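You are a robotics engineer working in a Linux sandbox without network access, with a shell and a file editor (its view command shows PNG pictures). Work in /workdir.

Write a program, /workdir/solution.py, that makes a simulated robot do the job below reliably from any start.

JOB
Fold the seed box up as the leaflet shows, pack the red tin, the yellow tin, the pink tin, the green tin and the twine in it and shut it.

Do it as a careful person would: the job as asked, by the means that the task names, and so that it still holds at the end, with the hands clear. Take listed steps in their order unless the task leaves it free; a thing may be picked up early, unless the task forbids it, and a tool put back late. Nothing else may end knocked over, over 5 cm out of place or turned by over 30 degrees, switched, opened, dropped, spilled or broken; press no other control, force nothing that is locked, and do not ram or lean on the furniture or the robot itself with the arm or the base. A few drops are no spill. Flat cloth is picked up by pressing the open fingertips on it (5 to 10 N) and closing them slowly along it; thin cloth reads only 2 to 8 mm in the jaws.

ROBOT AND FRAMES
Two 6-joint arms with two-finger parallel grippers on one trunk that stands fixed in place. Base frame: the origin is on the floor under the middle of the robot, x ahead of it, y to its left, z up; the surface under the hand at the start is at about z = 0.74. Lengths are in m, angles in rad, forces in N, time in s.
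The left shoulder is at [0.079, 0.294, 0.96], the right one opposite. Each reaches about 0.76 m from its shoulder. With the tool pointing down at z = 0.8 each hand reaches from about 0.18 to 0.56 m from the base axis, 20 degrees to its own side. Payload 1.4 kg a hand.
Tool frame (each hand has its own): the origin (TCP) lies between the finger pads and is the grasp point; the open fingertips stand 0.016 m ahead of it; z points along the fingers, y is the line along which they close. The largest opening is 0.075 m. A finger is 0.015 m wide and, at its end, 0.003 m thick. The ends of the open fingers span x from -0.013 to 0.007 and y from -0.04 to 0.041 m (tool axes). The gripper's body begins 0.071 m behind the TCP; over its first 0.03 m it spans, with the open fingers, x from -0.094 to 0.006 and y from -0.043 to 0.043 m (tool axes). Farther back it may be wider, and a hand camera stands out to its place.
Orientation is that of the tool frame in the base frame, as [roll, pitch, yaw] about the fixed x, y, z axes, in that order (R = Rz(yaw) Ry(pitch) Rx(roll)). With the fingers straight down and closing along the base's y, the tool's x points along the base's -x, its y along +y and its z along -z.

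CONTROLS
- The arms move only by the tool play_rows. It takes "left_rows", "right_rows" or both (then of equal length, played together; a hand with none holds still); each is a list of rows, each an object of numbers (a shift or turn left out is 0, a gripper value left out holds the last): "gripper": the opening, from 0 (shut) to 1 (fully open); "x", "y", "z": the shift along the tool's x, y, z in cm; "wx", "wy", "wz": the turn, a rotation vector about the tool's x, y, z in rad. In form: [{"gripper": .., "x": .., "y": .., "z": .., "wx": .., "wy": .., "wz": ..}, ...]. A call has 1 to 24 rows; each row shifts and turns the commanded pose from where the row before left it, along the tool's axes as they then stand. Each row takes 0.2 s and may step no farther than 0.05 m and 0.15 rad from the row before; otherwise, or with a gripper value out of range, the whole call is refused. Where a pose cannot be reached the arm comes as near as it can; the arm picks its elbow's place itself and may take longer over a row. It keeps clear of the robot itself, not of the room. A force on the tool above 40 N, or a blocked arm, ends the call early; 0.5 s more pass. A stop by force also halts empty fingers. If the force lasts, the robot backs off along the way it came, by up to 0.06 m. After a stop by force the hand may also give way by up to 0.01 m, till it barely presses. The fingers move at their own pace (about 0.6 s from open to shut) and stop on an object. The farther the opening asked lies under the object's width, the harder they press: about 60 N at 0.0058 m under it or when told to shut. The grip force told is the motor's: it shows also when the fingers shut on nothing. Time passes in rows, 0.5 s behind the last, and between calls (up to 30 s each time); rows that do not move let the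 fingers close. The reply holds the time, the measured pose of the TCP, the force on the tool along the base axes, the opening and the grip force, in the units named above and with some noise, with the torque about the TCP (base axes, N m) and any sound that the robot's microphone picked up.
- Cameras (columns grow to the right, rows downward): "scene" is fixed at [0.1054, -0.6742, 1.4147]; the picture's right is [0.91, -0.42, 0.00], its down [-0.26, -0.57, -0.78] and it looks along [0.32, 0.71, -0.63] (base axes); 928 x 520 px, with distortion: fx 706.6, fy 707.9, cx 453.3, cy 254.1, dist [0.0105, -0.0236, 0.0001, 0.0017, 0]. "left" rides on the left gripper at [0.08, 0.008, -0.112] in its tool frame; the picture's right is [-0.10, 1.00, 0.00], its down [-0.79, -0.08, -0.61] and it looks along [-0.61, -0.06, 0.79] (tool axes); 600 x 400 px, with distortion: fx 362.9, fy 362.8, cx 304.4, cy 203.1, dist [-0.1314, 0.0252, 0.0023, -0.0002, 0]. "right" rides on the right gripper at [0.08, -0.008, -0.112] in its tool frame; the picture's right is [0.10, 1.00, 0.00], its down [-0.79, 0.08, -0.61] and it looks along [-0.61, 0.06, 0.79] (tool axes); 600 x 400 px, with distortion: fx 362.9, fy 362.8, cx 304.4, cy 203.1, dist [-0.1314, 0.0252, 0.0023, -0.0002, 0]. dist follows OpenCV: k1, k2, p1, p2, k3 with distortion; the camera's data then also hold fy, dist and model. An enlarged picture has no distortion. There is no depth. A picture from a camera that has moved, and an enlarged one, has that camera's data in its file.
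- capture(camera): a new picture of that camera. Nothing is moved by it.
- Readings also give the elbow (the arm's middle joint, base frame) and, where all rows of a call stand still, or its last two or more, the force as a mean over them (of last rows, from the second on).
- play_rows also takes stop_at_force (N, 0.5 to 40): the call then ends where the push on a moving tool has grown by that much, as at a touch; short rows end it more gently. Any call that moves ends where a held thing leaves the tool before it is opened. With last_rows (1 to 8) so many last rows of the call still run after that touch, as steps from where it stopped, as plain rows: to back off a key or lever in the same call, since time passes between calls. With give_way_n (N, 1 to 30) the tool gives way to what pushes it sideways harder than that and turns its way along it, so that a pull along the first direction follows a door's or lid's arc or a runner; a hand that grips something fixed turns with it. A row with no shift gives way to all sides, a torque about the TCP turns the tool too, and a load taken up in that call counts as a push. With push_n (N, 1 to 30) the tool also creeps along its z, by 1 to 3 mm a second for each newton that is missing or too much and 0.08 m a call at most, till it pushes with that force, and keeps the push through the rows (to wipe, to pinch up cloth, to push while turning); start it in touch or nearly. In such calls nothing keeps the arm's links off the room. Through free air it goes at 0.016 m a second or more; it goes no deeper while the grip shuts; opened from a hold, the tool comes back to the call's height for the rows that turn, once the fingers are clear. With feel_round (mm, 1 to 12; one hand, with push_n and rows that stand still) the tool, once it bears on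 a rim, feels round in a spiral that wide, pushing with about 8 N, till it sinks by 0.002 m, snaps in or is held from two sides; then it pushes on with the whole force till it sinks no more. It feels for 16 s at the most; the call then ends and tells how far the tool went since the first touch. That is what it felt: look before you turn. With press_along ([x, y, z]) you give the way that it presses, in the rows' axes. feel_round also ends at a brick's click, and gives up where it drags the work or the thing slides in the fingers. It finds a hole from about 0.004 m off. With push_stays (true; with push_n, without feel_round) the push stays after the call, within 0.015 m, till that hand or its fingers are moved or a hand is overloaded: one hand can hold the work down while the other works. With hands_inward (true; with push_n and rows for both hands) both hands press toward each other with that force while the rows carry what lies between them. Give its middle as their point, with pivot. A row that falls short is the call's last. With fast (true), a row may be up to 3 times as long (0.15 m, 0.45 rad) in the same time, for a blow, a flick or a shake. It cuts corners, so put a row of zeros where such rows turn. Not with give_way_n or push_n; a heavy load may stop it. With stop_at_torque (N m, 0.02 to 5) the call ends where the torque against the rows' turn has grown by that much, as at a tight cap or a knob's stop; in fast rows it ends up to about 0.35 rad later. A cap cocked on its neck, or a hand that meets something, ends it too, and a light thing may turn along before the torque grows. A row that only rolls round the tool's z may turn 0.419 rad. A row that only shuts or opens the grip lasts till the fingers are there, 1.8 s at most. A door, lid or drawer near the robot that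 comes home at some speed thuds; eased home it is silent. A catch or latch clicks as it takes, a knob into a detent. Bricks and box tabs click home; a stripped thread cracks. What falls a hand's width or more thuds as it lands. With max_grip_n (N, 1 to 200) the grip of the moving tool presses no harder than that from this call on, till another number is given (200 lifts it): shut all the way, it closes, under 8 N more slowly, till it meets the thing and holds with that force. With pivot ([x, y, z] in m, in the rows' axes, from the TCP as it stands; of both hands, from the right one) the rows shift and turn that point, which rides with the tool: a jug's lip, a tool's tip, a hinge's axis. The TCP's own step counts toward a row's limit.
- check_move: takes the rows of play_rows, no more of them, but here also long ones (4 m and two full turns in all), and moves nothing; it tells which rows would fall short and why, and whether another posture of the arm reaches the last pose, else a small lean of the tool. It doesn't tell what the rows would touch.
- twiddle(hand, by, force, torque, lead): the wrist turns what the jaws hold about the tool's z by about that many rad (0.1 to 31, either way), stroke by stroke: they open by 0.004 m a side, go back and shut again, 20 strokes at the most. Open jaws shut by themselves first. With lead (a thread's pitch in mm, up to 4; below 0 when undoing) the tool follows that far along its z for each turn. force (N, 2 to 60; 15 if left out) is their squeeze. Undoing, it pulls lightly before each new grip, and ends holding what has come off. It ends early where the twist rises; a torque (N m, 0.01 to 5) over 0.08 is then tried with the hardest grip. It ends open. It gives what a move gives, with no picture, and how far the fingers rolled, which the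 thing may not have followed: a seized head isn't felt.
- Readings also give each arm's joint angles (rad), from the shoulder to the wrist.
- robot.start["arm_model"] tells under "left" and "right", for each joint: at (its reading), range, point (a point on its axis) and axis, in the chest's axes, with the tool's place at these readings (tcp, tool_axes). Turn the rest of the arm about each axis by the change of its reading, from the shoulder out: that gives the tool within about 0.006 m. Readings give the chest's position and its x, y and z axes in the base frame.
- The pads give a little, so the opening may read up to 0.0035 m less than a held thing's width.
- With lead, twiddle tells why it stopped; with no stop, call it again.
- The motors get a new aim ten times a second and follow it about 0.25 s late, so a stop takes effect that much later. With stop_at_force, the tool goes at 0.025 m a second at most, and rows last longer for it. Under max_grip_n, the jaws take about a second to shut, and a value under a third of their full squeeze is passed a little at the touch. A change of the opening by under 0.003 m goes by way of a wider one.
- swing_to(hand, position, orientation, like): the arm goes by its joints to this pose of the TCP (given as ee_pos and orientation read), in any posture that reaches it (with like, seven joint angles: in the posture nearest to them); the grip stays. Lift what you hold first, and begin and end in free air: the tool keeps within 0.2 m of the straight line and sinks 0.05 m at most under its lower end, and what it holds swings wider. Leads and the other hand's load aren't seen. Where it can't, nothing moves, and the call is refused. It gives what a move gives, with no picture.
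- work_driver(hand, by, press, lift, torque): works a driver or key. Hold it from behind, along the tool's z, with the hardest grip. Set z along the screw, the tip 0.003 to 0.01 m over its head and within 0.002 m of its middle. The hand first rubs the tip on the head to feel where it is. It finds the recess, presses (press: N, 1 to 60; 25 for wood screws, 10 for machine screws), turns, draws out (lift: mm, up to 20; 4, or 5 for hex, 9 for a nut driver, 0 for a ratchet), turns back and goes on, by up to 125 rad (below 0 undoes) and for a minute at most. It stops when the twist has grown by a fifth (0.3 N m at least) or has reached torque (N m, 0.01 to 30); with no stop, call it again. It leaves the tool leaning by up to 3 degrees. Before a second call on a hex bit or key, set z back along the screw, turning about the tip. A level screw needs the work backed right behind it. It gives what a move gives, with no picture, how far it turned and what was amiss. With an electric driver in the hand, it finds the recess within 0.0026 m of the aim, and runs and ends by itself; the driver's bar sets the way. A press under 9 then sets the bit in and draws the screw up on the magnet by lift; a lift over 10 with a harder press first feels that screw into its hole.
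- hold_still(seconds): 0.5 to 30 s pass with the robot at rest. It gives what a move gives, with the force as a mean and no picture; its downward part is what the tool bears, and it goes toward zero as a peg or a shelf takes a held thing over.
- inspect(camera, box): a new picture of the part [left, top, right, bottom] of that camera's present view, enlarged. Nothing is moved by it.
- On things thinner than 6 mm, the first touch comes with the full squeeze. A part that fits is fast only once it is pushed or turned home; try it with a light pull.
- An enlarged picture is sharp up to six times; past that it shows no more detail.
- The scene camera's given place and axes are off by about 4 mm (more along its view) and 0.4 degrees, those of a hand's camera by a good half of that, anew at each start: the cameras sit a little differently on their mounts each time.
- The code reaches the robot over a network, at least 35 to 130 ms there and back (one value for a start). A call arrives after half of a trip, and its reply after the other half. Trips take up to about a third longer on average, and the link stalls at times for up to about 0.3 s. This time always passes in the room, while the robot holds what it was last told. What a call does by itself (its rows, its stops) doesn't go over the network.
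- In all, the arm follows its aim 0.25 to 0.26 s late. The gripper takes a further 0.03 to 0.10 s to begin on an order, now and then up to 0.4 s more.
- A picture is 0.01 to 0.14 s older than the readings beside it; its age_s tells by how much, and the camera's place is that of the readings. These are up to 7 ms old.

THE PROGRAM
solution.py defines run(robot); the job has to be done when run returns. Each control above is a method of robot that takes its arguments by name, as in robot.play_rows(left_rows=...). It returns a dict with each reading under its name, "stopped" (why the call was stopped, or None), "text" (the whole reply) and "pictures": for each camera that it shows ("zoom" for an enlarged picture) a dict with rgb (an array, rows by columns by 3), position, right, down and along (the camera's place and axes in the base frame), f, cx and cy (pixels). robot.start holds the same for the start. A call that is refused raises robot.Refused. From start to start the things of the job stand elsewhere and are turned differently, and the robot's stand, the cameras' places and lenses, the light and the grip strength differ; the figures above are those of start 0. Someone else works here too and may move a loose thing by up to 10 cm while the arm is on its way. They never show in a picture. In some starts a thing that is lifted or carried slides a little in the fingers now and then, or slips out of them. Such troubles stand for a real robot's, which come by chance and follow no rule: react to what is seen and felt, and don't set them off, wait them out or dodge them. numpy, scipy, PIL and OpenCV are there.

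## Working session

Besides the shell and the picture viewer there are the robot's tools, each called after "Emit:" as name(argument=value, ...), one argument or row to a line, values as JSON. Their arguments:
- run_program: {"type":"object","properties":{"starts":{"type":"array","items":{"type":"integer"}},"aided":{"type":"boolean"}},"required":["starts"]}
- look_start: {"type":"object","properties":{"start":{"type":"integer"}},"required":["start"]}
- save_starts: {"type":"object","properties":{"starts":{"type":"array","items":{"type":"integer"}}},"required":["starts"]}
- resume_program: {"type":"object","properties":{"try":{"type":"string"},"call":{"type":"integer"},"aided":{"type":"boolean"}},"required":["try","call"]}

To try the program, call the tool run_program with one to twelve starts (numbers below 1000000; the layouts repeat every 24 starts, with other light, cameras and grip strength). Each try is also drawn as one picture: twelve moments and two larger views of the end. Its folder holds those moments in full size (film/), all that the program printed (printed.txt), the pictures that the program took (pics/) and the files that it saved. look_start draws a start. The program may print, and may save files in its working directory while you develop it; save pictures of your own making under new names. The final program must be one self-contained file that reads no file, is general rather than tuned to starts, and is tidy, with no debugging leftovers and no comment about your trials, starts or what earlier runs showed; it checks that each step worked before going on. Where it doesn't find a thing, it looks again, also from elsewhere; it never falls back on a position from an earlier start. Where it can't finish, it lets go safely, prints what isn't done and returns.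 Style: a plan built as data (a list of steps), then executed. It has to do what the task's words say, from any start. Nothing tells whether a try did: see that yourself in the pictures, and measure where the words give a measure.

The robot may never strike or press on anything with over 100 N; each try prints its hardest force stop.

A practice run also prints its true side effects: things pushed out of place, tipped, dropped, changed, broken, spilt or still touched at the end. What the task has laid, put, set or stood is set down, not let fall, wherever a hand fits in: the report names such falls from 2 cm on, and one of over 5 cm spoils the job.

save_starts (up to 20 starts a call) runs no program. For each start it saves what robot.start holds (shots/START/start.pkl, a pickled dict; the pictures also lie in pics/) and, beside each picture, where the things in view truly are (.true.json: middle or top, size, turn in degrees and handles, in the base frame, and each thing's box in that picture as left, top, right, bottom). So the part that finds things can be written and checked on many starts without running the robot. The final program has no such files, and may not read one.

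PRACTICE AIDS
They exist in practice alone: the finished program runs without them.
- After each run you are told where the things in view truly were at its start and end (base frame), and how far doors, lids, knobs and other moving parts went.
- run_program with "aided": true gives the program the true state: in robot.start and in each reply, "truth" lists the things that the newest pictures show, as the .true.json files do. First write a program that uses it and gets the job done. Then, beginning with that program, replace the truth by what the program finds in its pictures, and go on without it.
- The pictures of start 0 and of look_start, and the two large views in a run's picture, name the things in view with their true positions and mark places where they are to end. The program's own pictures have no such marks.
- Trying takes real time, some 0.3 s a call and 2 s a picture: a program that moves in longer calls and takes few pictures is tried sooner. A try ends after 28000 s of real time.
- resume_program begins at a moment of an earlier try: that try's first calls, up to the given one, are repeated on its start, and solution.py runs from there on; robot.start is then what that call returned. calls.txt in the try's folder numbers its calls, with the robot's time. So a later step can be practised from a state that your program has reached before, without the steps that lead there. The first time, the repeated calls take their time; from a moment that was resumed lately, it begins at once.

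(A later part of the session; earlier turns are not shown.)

```bash
cd /workdir; ls dev; wc -c dev/*.py; cat dev/mk; head -c 27000 dev/job.py
```

```text
box.py
cam.py
d1.py
d2.py
d3.py
d4.py
d5.py
dbg.py
dry.py
drysum.py
dv.py
eyes.py
fake.py
fakehook.py
flat.py
g1.py
goods.py
job.py
kin.py
lg
maps.pkl
mk
mon.py
mot.py
off.py
old
p1.py
p2.py
p3.py
p4.py
p5.py
p6.py
plan.py
reg.py
scan.py
sm
st.py
sub.py
track.py
tt.py
world.py
  2444 dev/box.py
  1579 dev/cam.py
    36 dev/d1.py
  2736 dev/d2.py
    63 dev/d3.py
  1753 dev/d4.py
  2105 dev/d5.py
  6028 dev/dbg.py
  1286 dev/dry.py
   631 dev/drysum.py
  1997 dev/dv.py
 11060 dev/eyes.py
  1778 dev/fake.py
   743 dev/fakehook.py
  8653 dev/flat.py
  1270 dev/g1.py
  5073 dev/goods.py
 51012 dev/job.py
  3567 dev/kin.py
   708 dev/mon.py
 12765 dev/mot.py
   522 dev/off.py
  1309 dev/p1.py
  1476 dev/p2.py
  1878 dev/p3.py
  2313 dev/p4.py
   823 dev/p5.py
  1314 dev/p6.py
   733 dev/plan.py
  1210 dev/reg.py
  1101 dev/scan.py
  1154 dev/st.py
   349 dev/sub.py
 15453 dev/track.py
   854 dev/tt.py
  6478 dev/world.py
154254 total
#!/bin/bash
cd /workdir/dev; for f in kin cam box mot world flat track goods eyes job plan dbg "$@"; do cat $f.py; echo; echo; done > ../solution.py; python3 -m py_compile ../solution.py
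def cos_sin(degrees):
    return np.cos(np.radians(degrees)), np.sin(np.radians(degrees))


def direction(degrees):
    return np.array(cos_sin(degrees))


def key_in(F, R, place, point=(0, 0, 16), push=(0, 0, 0), grip=None, **how):
    """The key that puts a point of the tool (mm) at a place (mm) of the frame F; R and push are in that frame too."""
    point = np.array(point) / 1000
    T = F @ pose(R, np.array(place) / 1000 - R @ point)
    return Key(T, None if grip is None else grip / 1000, F[:3, :3] @ push, point, **how)


def on_wall(F, s, flip, pitch, u, v, height=0, sagged=None, **how):
    """The key for fingers that straddle a raised side or ear (frame F) at these flat coordinates, or are a height above that.

    Where the panel has sagged to another frame, the fingers are shifted to meet it."""
    R = np.c_[[0, -s * flip, 0], [0, 0, flip], [-s, 0, 0]] @ ry(np.radians(pitch))
    aside = 0 if sagged is None else 1000 * apply(inverse(F) @ sagged, [s * 0.14, v / 1000, 0])[2]
    return key_in(F, R, (s * (u + height), v, aside), **how)


# What swings up with a crease: each panel, its length (mm) and its share in the bending.
STRIPS = {'front': (('front', 51.2, 1.0), ('top', 6.4, 0.45), ('inner', 49.8, 0.42)), 
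          'back': (('back', 51.2, 1.0), ('lid', 143.2, 0.75), ('flap', 43.5, 0.2)),
          **{f'{end} {part}': ((f'{end} {part}', length, 1.0),) for end in ('far', 'near') for part, length in (('side', 51.5), ('wing', 42))}}
LID_HINGE = np.array([-153.2, 51.2])
# The finger's way behind the lid: angles of back wall and lid, distance from the hinge, opening and lean.
LID_WAY = ((54, 28, 82, 30, 42), (51, 26, 54, 48, 48), (49, 24, 28, 48, 50), (62, 24, 21, 52, 50), (76, 24, 21, 56, 50), (88, 24, 26, 56, 50),
           (90, 30, 40, 62, 50), (90, 38, 51, 68, 47), (90, 47, 57, 75, 44), (90, 55, 58, 75, 42), (90, 60, 58, 75, 41), (90, 60, 58, 75, 41))


class Crease:
    """Keys for a hand that closes across a flat crease: x runs outward over the panel, z up (mm, degrees, N)."""

    def __init__(self, world, name, along, hand, flip, pitch):
        _, point, axis, _ = PANELS[name]
        self.local = pose(np.c_[np.cross(UP, axis), -axis, UP], point + np.abs(axis) * along / 1000)
        self.name, self.along, self.hand, self.flip, self.pitch = name, along, hand, flip, pitch
        self.overlap, self.skew = 12, 0.0
        self.prise = 34 if name == 'front' else 22
        self.panels, lengths, shares = zip(*STRIPS[name])
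        self.lengths, self.shares, self.length = np.array(lengths), np.array(shares), sum(lengths)
        self.follow(world)

    def follow(self, world):
        self.frame = world.box @ self.local
        self.rest = np.array([world.fold[panel] for panel in self.panels])

    def finger(self, side, x, z, opening, lean, push, **how):
        R = ry(-np.radians(lean + self.skew)) @ attitude(-90 * self.flip, self.pitch)
        point = (0.5 + np.clip(self.pitch, -5.5, 5.5), side * self.flip * opening / 2, 16)
        return key_in(self.frame, R, (x, 0, z), point, (push[0], 0, push[1]), **how)

    def outer(self, x, z, opening=75, lean=0, push=(0, 0), **how):
        return self.finger(1, x, z, opening, lean, push, **how)

    def middle(self, x, z, opening=75, lean=0, push=(0, 0), **how):
        return self.finger(0, x, z, opening, lean, push, **how)

    def inner(self, x, z, opening=75, lean=0, push=(0, 0), **how):
        return self.finger(-1, x, z, opening, lean, push, **how)

    def bent(self, angle):
        change = (angle - self.rest[0]) * self.shares
        return self.rest + np.r_[change[0], np.minimum(change[1:], 10)]

    def touch(self, angles, overlap=0.0):
        """Where a fingertip is that reaches this far past the edge; and the last panel's direction."""
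        directions = np.array([cos_sin(a) for a in np.cumsum(angles)])
        c, s = directions[-1]
        return self.lengths @ directions + [1.5 * s, -1.5 * c] - overlap * (directions[-1] if c < 0 else np.array([0, 1])), c, s

    def height(self):
        return self.touch(self.rest)[0][1]

    def arc(self, angle, force, bite=4.5, **how):
        """The outer pad presses square on the panel with this force; where it has little hold, it leans with the panel."""
        angles = self.bent(angle)
        (place, c, s), slope = self.touch(angles, self.overlap), angles.sum()
        lean = np.interp(slope, (self.rest.sum(), 35, 70), (-4, 10 if self.overlap < 6 else 0, 0)) if self.rest.sum() < 30 else 0
        along = np.interp(slope, (20, 60), (bite, 0)) * (force > 0) + 0.2 * force
        opening = np.interp(slope, (40, 70), (75, 35)) if len(angles) > 1 else 75
        return self.outer(*place, opening, lean, force * np.array([-s, c]) - along * np.array([c, s]), grip=opening, **how)

    def approach(self):
        (x, z), _, _ = self.touch(self.rest)
        return [self.outer(x + 12, z + 45), self.outer(x + 9, max(z - 14, -1.5), lean=-6), self.inner(self.length - 62, 1.5, lean=self.prise)]

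    def held(self, angle, slope, force=0, **how):
        """The jaws hold the last panel at this slope, with the others at their angle and pushed outward."""
        depth = 18 if self.name == 'front' else 24
        place = self.lengths[:-1].sum() * direction(angle) + (self.lengths[-1] - depth) * direction(slope)
        return self.middle(*place, 3, slope - 90, force * direction(angle - 90), **how)

    def palm(self, force, sway=0, **how):
        """The hand, pitched along the rolled wall between its fingers, bears on that wall's top with its heel."""
        R = attitude(-90 * self.flip, -27)
        key = key_in(self.frame, R, (-3.2, 0, 17), push=(sway, 0, -force), **how)
        key.point = np.array([-0.094, 0, -0.071])
        return key

    def roll(self, slope, force, **how):
        """The inner fingertip bears down on the inner wall; past level, the outer pad backs the front wall."""
        top = np.interp(slope, (150, 200, 230, 270), (6, 12, 30, 90))
        place = self.touch((90, top, slope - 90 - top), 11)[0] + [np.interp(slope, (170, 200, 215, 245), (0, 9, 8, 0)), 0]
        lean = np.interp(slope, (200, 260), (-20, 0))
        opening = min(65, (1.5 - place[0]) / cos_sin(lean)[0] + np.interp(slope, (165, 235, 250), (25, 12, 0)))
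        return self.inner(*place, opening, lean, (np.interp(slope, (150, 180, 230, 270), (-2, 0, 0, -4)), -force), grip=opening, **how)

    def behind_lid(self, back, lid, reach, opening=0, lean=35, push=(0, 0), off=2, **how):
        """At the back wall's crease: the inner fingertip is behind the lid, so far from its hinge."""
        place = 51.2 * direction(back) + reach * direction(back + lid) + (1.5 + off) * direction(back + lid - 90)
        return self.inner(*place, opening, -lean, push, grip=opening, **how)

    def over_lid(self):
        return [self.behind_lid(*self.rest[:2], reach, 0, 30, off=off) for reach, off in ((200, 0), (175, 22), (130, 18))]

    def on_rim(self, height, force=0, **how):
        """At the front wall's crease: the shut fingers bear on that wall's top from outside."""
        return self.middle(-3 + 0.5 * height, 54 + height, 0, -42, (-0.3 * force, -force), grip=0, **how)

    def astride(self, slope, flap, gap=0, height=0, **how):
        """The inner fingertip is on the lid at this slope, and the outer one on the flap at this angle to it, or a gap away."""
        edge = LID_HINGE + [0, height] + 143.2 * direction(slope)
        on_lid = edge - 30 * direction(slope) + 1.5 * direction(slope + 90)
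        x, z = edge + 31 * direction(slope - flap) + (1.5 + gap) * direction(slope - flap + 90) - on_lid
        return self.inner(*on_lid, np.hypot(x, z), np.degrees(np.arctan2(z, x)), grip=np.hypot(x, z), **how)

    def flush(self, slope, force=0, opening=36, lean=3, **how):
        """The inner fingertip presses on the lid till the outer one meets the front wall's top."""
        return self.inner(*LID_HINGE + [0, 1.5] + 113 * direction(slope), opening, lean, (0, -force), grip=opening, **how)

    def fingertip(self, arm):
        return 1000 * apply(inverse(self.frame) @ arm.T, arm.point)[::2]

    def needed(self, arm):
        return (self.frame[:3, :3].T @ arm.needed())[::2]

    def felt(self, arm):
        """The panel's angle by the place of the outer fingertip, and the force with which that presses square on it."""
        tip = self.fingertip(arm)
        angle = min(np.arange(0.0, 180), key=lambda a: np.linalg.norm((self.touch(self.bent(a), self.overlap)[0] - tip) * [1, 0.5]))
        _, c, s = self.touch(self.bent(angle))
        return angle, self.needed(arm) @ [-s, c]


class Hold:
    """Shut fingers that pin a flat panel to the table."""

    def __init__(self, hand, spot, R):
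        self.hand, self.spot, self.R, self.against = hand, spot, R, np.zeros(3)
        self.corner = min(((x, y, 16) for x in (-5, 6) for y in (-2, 2)), key=lambda c: R[2] @ c)

    def key(self, box, height, force=0, **how):
        back = -self.R[:, 2] * height * 0.5 * [1, 1, 0]
        return key_in(box, self.R, np.array([*self.spot, 1.5 + height]) + back, self.corner, force * (0.25 * self.against - UP), grip=0, **how)


# The outline of the blank with its far side up, and where fingertips go beyond it at the walls and at the lid.
BLANK = [(u, v, CELL) for name, (*_, outline) in PANELS.items() if 'far' not in name or 'wing' in name
         for a, b in zip(outline, np.roll(outline, -1, 0)) for u, v in np.linspace(a, b, 6)]
RIMS = {'walls': np.array(BLANK + [(0, 0.21, CELL), (0.115, 0.135, CELL), (0.115, -0.135, CELL), (0, -0.34, CELL)]),
        'lid': np.array([p for p in BLANK if p[1] < 0.08] + [(0, 0.13, CELL), (0, -0.34, CELL), (0.16, -0.215, CELL)])}
LEANS = [rz(np.radians(bearing)) @ ry(np.radians(lean)) @ attitude(spin) for lean in (35, 20, 48) for bearing in range(0, 360, 30) for spin in range(0, 360, 90)]


CARRY = 60
CORNERS = [np.array([u, v, CARD / 2]) for u in (-0.055, 0.055) for v in (-0.032, 0.02)]
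TIN_RIM = np.array([[0.018 * c, 0.018 * s, 0.004] for c, s in map(cos_sin, range(0, 360, 45))])
MIDDLE = np.array([0, -0.006, CARD / 2])


def grasp(foot, bearing, pitch, height=0, **how):
    """The key for fingers round a thing that stands at this foot, or so many mm above it."""
    return key_in(np.eye(4), attitude(bearing, pitch), 1000 * foot + [0, 0, 14 + height], (0, 0, 8), **how)


class Cramped(Trouble):
    """There is no stance for a piece of work."""


class Job:
    def __init__(self, robot):
        self.robot, self.hands, self.world = robot, Hands(robot), World()
        self.router = Router(self.hands, self.world)
        self.eyes = Eyes(robot, self.hands, self.world, self.router)
        self.hold, self.work, self.touched, self.setbacks = None, 'walls', (), 0

    def look(self, hand, expected=None, back=True):
        self.eyes.look(hand, expected, back)

    def move(self, hand, *keys, **options):
        self.hands.move({hand: list(keys)}, **options)
        if DEV: rep(self, hand)

    def whim(self):
        """A cost by chance, so that a step that has gone wrong is tried in another way."""
        return 0.003 * self.setbacks * self.eyes.chance.random()

    def sweep(self, hand, keys):
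        """How much room (m) a hand has along its keys, from its joints' ends and from the room; and what it sweeps."""
        arm, shapes, room = self.hands[hand], [], 1.0
        for key in keys:
            q, reach = arm.joints(key.T)
            if reach < 0.03:
                return -1.0, None
            shapes.append(balls(arm, q, OPEN if key.grip is None else key.grip))
            room = min(room, reach / 10, self.world.gap_to_room(shapes[-1]) + 0.005, gap_to_robot(balls(arm, q, OPEN, as_read=True)))
        return room, tuple(np.concatenate(part) for part in zip(*shapes))

    def holds(self, hand, spots, states, leans):
        """The ways in which a hand can pin the box, with the room that each leaves, its cost and its shape."""
        arm, box, found = self.hands[hand], self.world.box, []
        frames = [self.world.frames(**state) for state in states]
        for (*spot, cost), (rank, R) in product(spots, enumerate(leans)):
            hold = Hold(hand, spot, R)
            q, reach = arm.joints(hold.key(box, 0).T)
            if reach > 0.05 and arm.joints(hold.key(box, 70).T)[1] > 0.03:
                shape = balls(arm, q, 0.0)
                room = min(reach / 10, self.world.gap_to_room(shape) + 0.005)
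                if room > 0.008:
                    high = shape[0][:, 2] - shape[1] > TABLE + 0.022
                    room = min([room] + [self.world.gap_to_box((shape[0][high], shape[1][high]), f) + 0.005 for f in frames])
                    found.append((room, cost + self.whim() + 0.002 * rank / len(leans) + 0.025 * (1 - arm.share(q, -20 * UP, TIP, 0.0)), hold, shape))
        return [f for f in found if f[0] > 0.008]

    def arrange(self, options, spots, states, leans=LEANS):
        """Of the options (cost, hand, keys, stance) the stance with most room, and the other hand's hold to go with it."""
        ranked = []
        for cost, hand, keys, stance in options:
            (room, swept), cost = self.sweep(hand, keys), cost + self.whim()
            if room > 0.003:
                ranked.append((min(room, 0.02) - cost, room, cost, hand, swept, stance))
        best, holds = (-1.0, None, None), {}
        for score, room, cost, hand, swept, stance in sorted(ranked, key=lambda r: -r[0]):
            if score <= best[0]:
                break
            if not spots:
                return stance, None
            if hand not in holds:
                holds[hand] = self.holds(other_hand(hand), spots, states, leans)
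            for hold_room, hold_cost, hold, shape in sorted(holds[hand], key=lambda h: h[1]):
                least = min(room, hold_room, 0.02)
                if least - cost - hold_cost > best[0]:
                    arm, first = self.hands[hold.hand], tuple(part[:len(shape[1])] for part in swept)
                    least = min(least, gap_between_arms(shape, swept))
                    if least > 0.002:
                        least = min(least, gap_between_arms(balls(arm, arm.joints(hold.key(self.world.box, 70).T)[0], 0.0), first))
                    if least > 0.002 and least - cost - hold_cost > best[0]:
                        best = (least - cost - hold_cost, stance, hold)
        if best[1] is None:
            raise Cramped('the hands cannot get at the box where it lies')
        if DEV: print('arrange', round(best[0], 4), best[1] if isinstance(best[1], tuple) else [vars(best[1])[k] for k in ('hand', 'along', 'flip', 'pitch')], best[2].spot)
        return best[1:]

    def open_to(self, hand, opening):
        arm = self.hands[hand]
        if abs(arm.width - opening / 1000) > 0.004:
            self.hands.move({hand: [Key(arm.goal, opening / 1000, rest=3)]}, max_grip_n=200)

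    def descend(self, hand, key, *before):
        """Comes down to a key, slowly at the end and with the joints' friction worked off just above it."""
        def above(height, speed):
            return Key(pose(key.T[:3, :3], key.T[:3, 3] + height * UP), key.grip, point=key.point, speed=speed)
        self.hands.move({hand: [*before, above(0.02, 0.12), above(0.006, 0.04)]})
        self.hands.settle([hand])
        self.move(hand, above(0, 0.015))

    def pin(self, hold, force):
        box, hand = self.world.box, hold.hand
        self.hands.move({hand: [hold.key(box, 20, speed=0.1), hold.key(box, 6, speed=0.04)]}, max_grip_n=200)
        self.hands.settle([hand], within=0.002, tries=2)
        self.move(hand, hold.key(box, 0, speed=0.015), hold.key(box, 0, 3, rest=1), hold.key(box, 0, force / 2), hold.key(box, 0, force, rest=1))
        self.hold = hold, box

    def unpin(self):
        if self.hold:
            hold, box = self.hold
            self.hands.move({hold.hand: [hold.key(box, 0, 8), hold.key(box, 0, rest=1), hold.key(box, 70, speed=0.08)]})
            self.hold = None

    def lift_edge(self, crease, strength):
        """Pinches the panel's edge, with the inner finger on the card before the crease, and rolls the hand inward."""
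        hand, arm, length, press = crease.hand, self.hands[crease.hand], crease.length, strength * np.array([-6, -16])
        self.engage(crease)
        for _ in range(3):
            self.move(hand, crease.middle(length - 37.5, 0, 75, -2, press, rest=2))
            miss = np.degrees(np.arcsin(crease.flip * arm.T[2, 1])) + 2 - crease.skew
            crease.skew = np.clip(crease.skew + miss, -6, 6)
            if DEV: print('level', round(miss, 1))
            if abs(miss) < 1:
                break
        self.move(hand, crease.middle(length - 36, 0, 72, -2, press, grip=0, rest=2), max_grip_n=7 * strength)
        for leans, squeeze, share in [((-2, 0), 10, 1), ((2, 4), 13, 1), ((12, 22), 13, 0.85)] + [((28, crease.prise), 13, 0.85)] * (crease.prise > 22):
            opening = arm.width * 1000 + 1
            keys = [crease.inner(length - opening, 1.5, opening, lean, share * press, speed=0.1) for lean in leans]
            self.move(hand, *keys, max_grip_n=squeeze * strength, loose=True)
        x, opening = length - opening, arm.width * 1000
        self.move(hand, crease.inner(x, 1.5, opening, 8, press * [0, 0.4], grip=opening, speed=0.1), loose=True)
        self.move(hand, crease.inner(x, 1.5, 75, 4, (0, -2), grip=75, rest=2), crease.outer(length + 12, 45, speed=0.1), max_grip_n=200)
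        panel = crease.panels[-1]
        self.look(hand, {panel: 8})
        self.world.fold[panel] = max(self.world.fold[panel], 5)
        crease.follow(self.world)

    def engage(self, crease, depth=10):
        """Brings the outer pad against the panel's edge, with the fingertip on the table where that edge is low."""
        (x, z), _, _ = crease.touch(crease.rest)
        height, press = (-1.5, -4.5) if z < depth + 2 else (z - depth, 0)
        crease.overlap = z - height
        self.descend(crease.hand, crease.outer(x + 9, height, lean=-6, grip=75), crease.outer(x + 12, z + 30))
        self.move(crease.hand, crease.outer(x + 9, height, lean=-6, push=(0, 2.2 * press), rest=int(press < 0)),
                  crease.outer(x, height, lean=-6, push=(-2, press), speed=0.03), crease.outer(x, height, lean=-6, push=(press - 2, press), rest=int(press < 0)))

    def bend(self, crease, peak, strength):
        """Pushes a panel over toward the peak angle, step by step, with as much force as it turns out to need."""
        hand, angle, force, pace = crease.hand, crease.rest[0], 1.5 * strength, 19 if len(crease.rest) == 1 else 14
        bite = min(np.clip(-0.85 * self.hands[other_hand(hand)].needed()[2] - 6.5, 4.5, 8.5), 3 + 6 * strength)
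        self.engage(crease)
        if angle < 20:
            self.move(hand, *[crease.arc(angle + a, f * strength, bite, speed=0.045) for a, f in ((0.5, 0.5), (4, 1.5), (12, 3.5), (24, 5))])
            angle, force = angle + 22, 5 * strength
        for _ in range(18):
            if angle > peak - 3:
                break
            self.move(hand, crease.arc(min(angle + pace, peak + 6), force, 0.8 * bite, speed=0.06))
            before, (angle, needed) = angle, crease.felt(self.hands[hand])
            stalled = angle < before + 3
            if stalled and force > 10 * strength:
                break
            force = np.clip(max(needed, stalled * (force + strength)), 0, 10.5 * strength)
        self.wait(8 if angle > 100 else 2)
        back = max(angle - 65, 0.35 * angle)
        x, z = crease.touch(crease.bent(back))[0]
        self.move(hand, *[crease.arc(a, 0, speed=0.08) for a in np.linspace(angle, back, 5)[1:]], crease.outer(x + 10, z + 35, grip=75, speed=0.1))

    def creases(self, name, alongs, pitches=(0, 15, -15, 30, -30), flips=(1, -1)):
        return [(abs(along - alongs[0]) * 4e-5 + abs(pitch) * 3e-4, Crease(self.world, name, along, hand, flip, pitch))
                for along, hand, flip, pitch in product(alongs, HANDS, flips, pitches)]

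    def get_at(self, creases, keys, spots, states, force=20):
        """Chooses among the ways to work at a crease, brings that hand to its first key, and pins the box with the other."""
        crease, hold = self.arrange([(cost, c.hand, keys(c), c) for cost, c in creases], spots, states)
        self.touched, hold.against = [name for name in crease.panels if name != 'top'], crease.local[:3, 0]
        self.open_to(hold.hand, 0)
        self.open_to(crease.hand, 75)
        self.router.go(**{hold.hand: hold.key(self.world.box, 70).T, crease.hand: keys(crease)[0].T})
        self.look(crease.hand)
        self.pin(hold, force)
        return crease

    def raise_panel(self, name, alongs, spots, peak, enough):
        crease = self.get_at(self.creases(name, alongs), lambda c: c.approach() + [c.arc(a, 0) for a in (45, 90, peak + 5)],
                             spots, [{name: 90}])
        for attempt in range(6):
            crease.follow(self.world)
            if crease.rest[0] > enough:
                break
            if attempt > 2 and not 7 <= crease.rest[0] < 50:
                raise Trouble(f'the {name} does not come up')
            if crease.rest[0] < 7:
                self.lift_edge(crease, 1 + 0.05 * attempt)
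            self.bend(crease, peak, 1.0)
            self.look(crease.hand, {name: enough})
        else:
            raise Trouble(f'the {name} does not stay up')
        self.unpin()

    def wait(self, seconds):
        self.hands.take(self.robot.hold_still(seconds=seconds))

    def withdraw(self):
        """Lets go of the card and lifts both hands clear of it, the one that pins it last."""
        order = ('left', 'right') if self.hold and self.hold[0].hand == 'right' else ('right', 'left')
        self.hold = None
        for hand, arm in zip(order, map(self.hands.arm.get, order)):
            _, v, height = apply(inverse(self.world.box), arm.tip)
            behind_lid = hand == 'right' and 'lid' in self.touched and v < -0.02 and 0.02 < height < 0.22
            if height < 0.1 or behind_lid or 0.0015 < arm.width < 0.065 and height < 0.16:
                grip = min(arm.width + 0.02, OPEN) if arm.width > 0.0015 else None
                with suppress(Trouble):
                    self.hands.move({hand: [Key(arm.T, grip, push=arm.push / 2), Key(arm.T, rest=2)]}, max_grip_n=200)
                inward, away = np.array([SHOULDER[hand] - arm.tip, unit(arm.tip - self.hands[other_hand(hand)].tip)]) * [1, 1, 0]
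                for shift in [-0.1 * self.world.box[:3, 1]] * int(behind_lid) + [0 * UP, 0.05 * inward, 0.1 * inward, 0.03 * away, [0.03, 0, 0]]:
                    with suppress(Trouble):
                        self.hands.move({hand: [Key(pose(arm.T[:3, :3], arm.T[:3, 3] + max(0.1 - height, 0.04) * UP + shift), speed=0.08)]})
                        break

    def recover(self):
        """Takes the hands off, finds out how the box now lies, and slides it back if it has strayed."""
        self.withdraw()
        if self.world.goods:
            self.router.go(right=None, left=None)
            with suppress(Moved):
                self.look('left', {name: self.world.fold[name] for name in self.touched}, back=False)
            if self.world.fold['far side'] > 45 and not self.world.shut():
                with suppress(Moved):
                    self.place(self.work, 0.004 if self.setbacks < 2 else 0.001)

    def survey(self):
        self.eyes.survey()

    def place(self, work, gain=0.002):
        """Slides the box to where there is room round its walls or its lid, near the middle of both arms' reach.

        After repeated setbacks that middle is drawn by chance, so that the arms come at the box in other postures."""
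        def merit(box):
            room = min(self.world.to_clutter(apply(box, RIMS[work])).min(), 0.009)
            return room - np.abs(np.r_[box[:2, 3], yaw_of(box)] - ideal) @ [0.3, 0.02, 0.03]
        self.work, ideal = work, [0.375, 0.085, 0] + (self.setbacks > 1) * self.eyes.chance.uniform([-0.01, -0.03, -0.1], [0.01, 0.1, 0.2])
        places = product(np.arange(0.345, 0.4, 0.005), np.arange(0, 0.33, 0.01), np.radians(np.arange(-15, 16, 3)))
        goal = max((box_frame(*place) for place in places), key=merit)
        if DEV: print('place', (1000 * goal[:2, 3]).round(), np.degrees(yaw_of(goal)).round(), 'room', round(1000 * self.world.to_clutter(apply(goal, RIMS[work])).min()), 'gain', round(1000 * (merit(goal) - merit(self.world.box)), 1))
        if merit(goal) > merit(self.world.box) + gain:
            with suppress(Cramped):
                self.drag(goal)

    def drag(self, goal):
        """Slides the box to another place by its raised far side."""
        start, self.touched = self.world.box, ['far side']

        def key(box, stance, height=0, meet=True, **how):
            _, flip, pitch, lean, along = stance
            F, sagged = (panel_frames(box, {'far side': np.radians(a)})['far side'] for a in (lean, self.world.fold['far side']))
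            return on_wall(F, 1, flip, pitch, 126, along, height, sagged if meet else None, **how)
        options, lid = [], {name: F for name, F in self.world.frames().items() if name in ('lid', 'flap', 'far wing')}
        for stance in product(HANDS, (1, -1), (0, 15, -15, 30, -30), (self.world.fold['far side'], 90), (0, 35)):
            keys, arm = [key(box, stance, height, grip=40) for box in (start, goal) for height in (0, 55)], self.hands[stance[0]]
            if min(self.world.gap_to_box(balls(arm, arm.joints(k.T)[0], 0.04), lid) for k in keys[:2]) > 0.008:
                options.append((abs(stance[2]) * 2e-4 + (stance[3] + stance[4]) * 1e-4, stance[0], keys, stance))
        stance, _ = self.arrange(options, [], [])
        hand = stance[0]
        self.open_to(hand, 40)
        self.router.go(**{hand: key(start, stance, 55).T, other_hand(hand): None})
        self.look(hand)
        start = self.world.box
        self.move(hand, key(start, stance, 25, speed=0.1), key(start, stance, speed=0.06))
        self.hands.settle([hand], within=0.002, tries=2)
        self.move(hand, key(start, stance, meet=False, grip=0, speed=0.04, rest=5), max_grip_n=30)
        self.move(hand, key(goal, stance, meet=False, speed=0.07))
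        self.hands.settle([hand], within=0.002, tries=2)
        self.world.box = goal
        self.move(hand, key(goal, stance, grip=40, rest=2), key(goal, stance, 55, speed=0.1), max_grip_n=200)
        self.look(hand, {'far side': self.world.fold['far side']}, back=False)

    def side(self, name):
        sign = 1 if name == 'far side' else -1
        spots = [(sign * u, v, abs(u - 30) * 2e-5 + abs(v) * 5e-5) for u in (-20, 10, 40, 65) for v in (-100, -50, -30, 30, 50, 100)]
        self.raise_panel(name, (0, 25, -25), spots, 145, 75)

    def ear(self, name):
        """Grips an ear from above and twists it in, well past square."""
        side = PANELS[name][0]
        s, t = (1 if 'far' in name else -1), 
```

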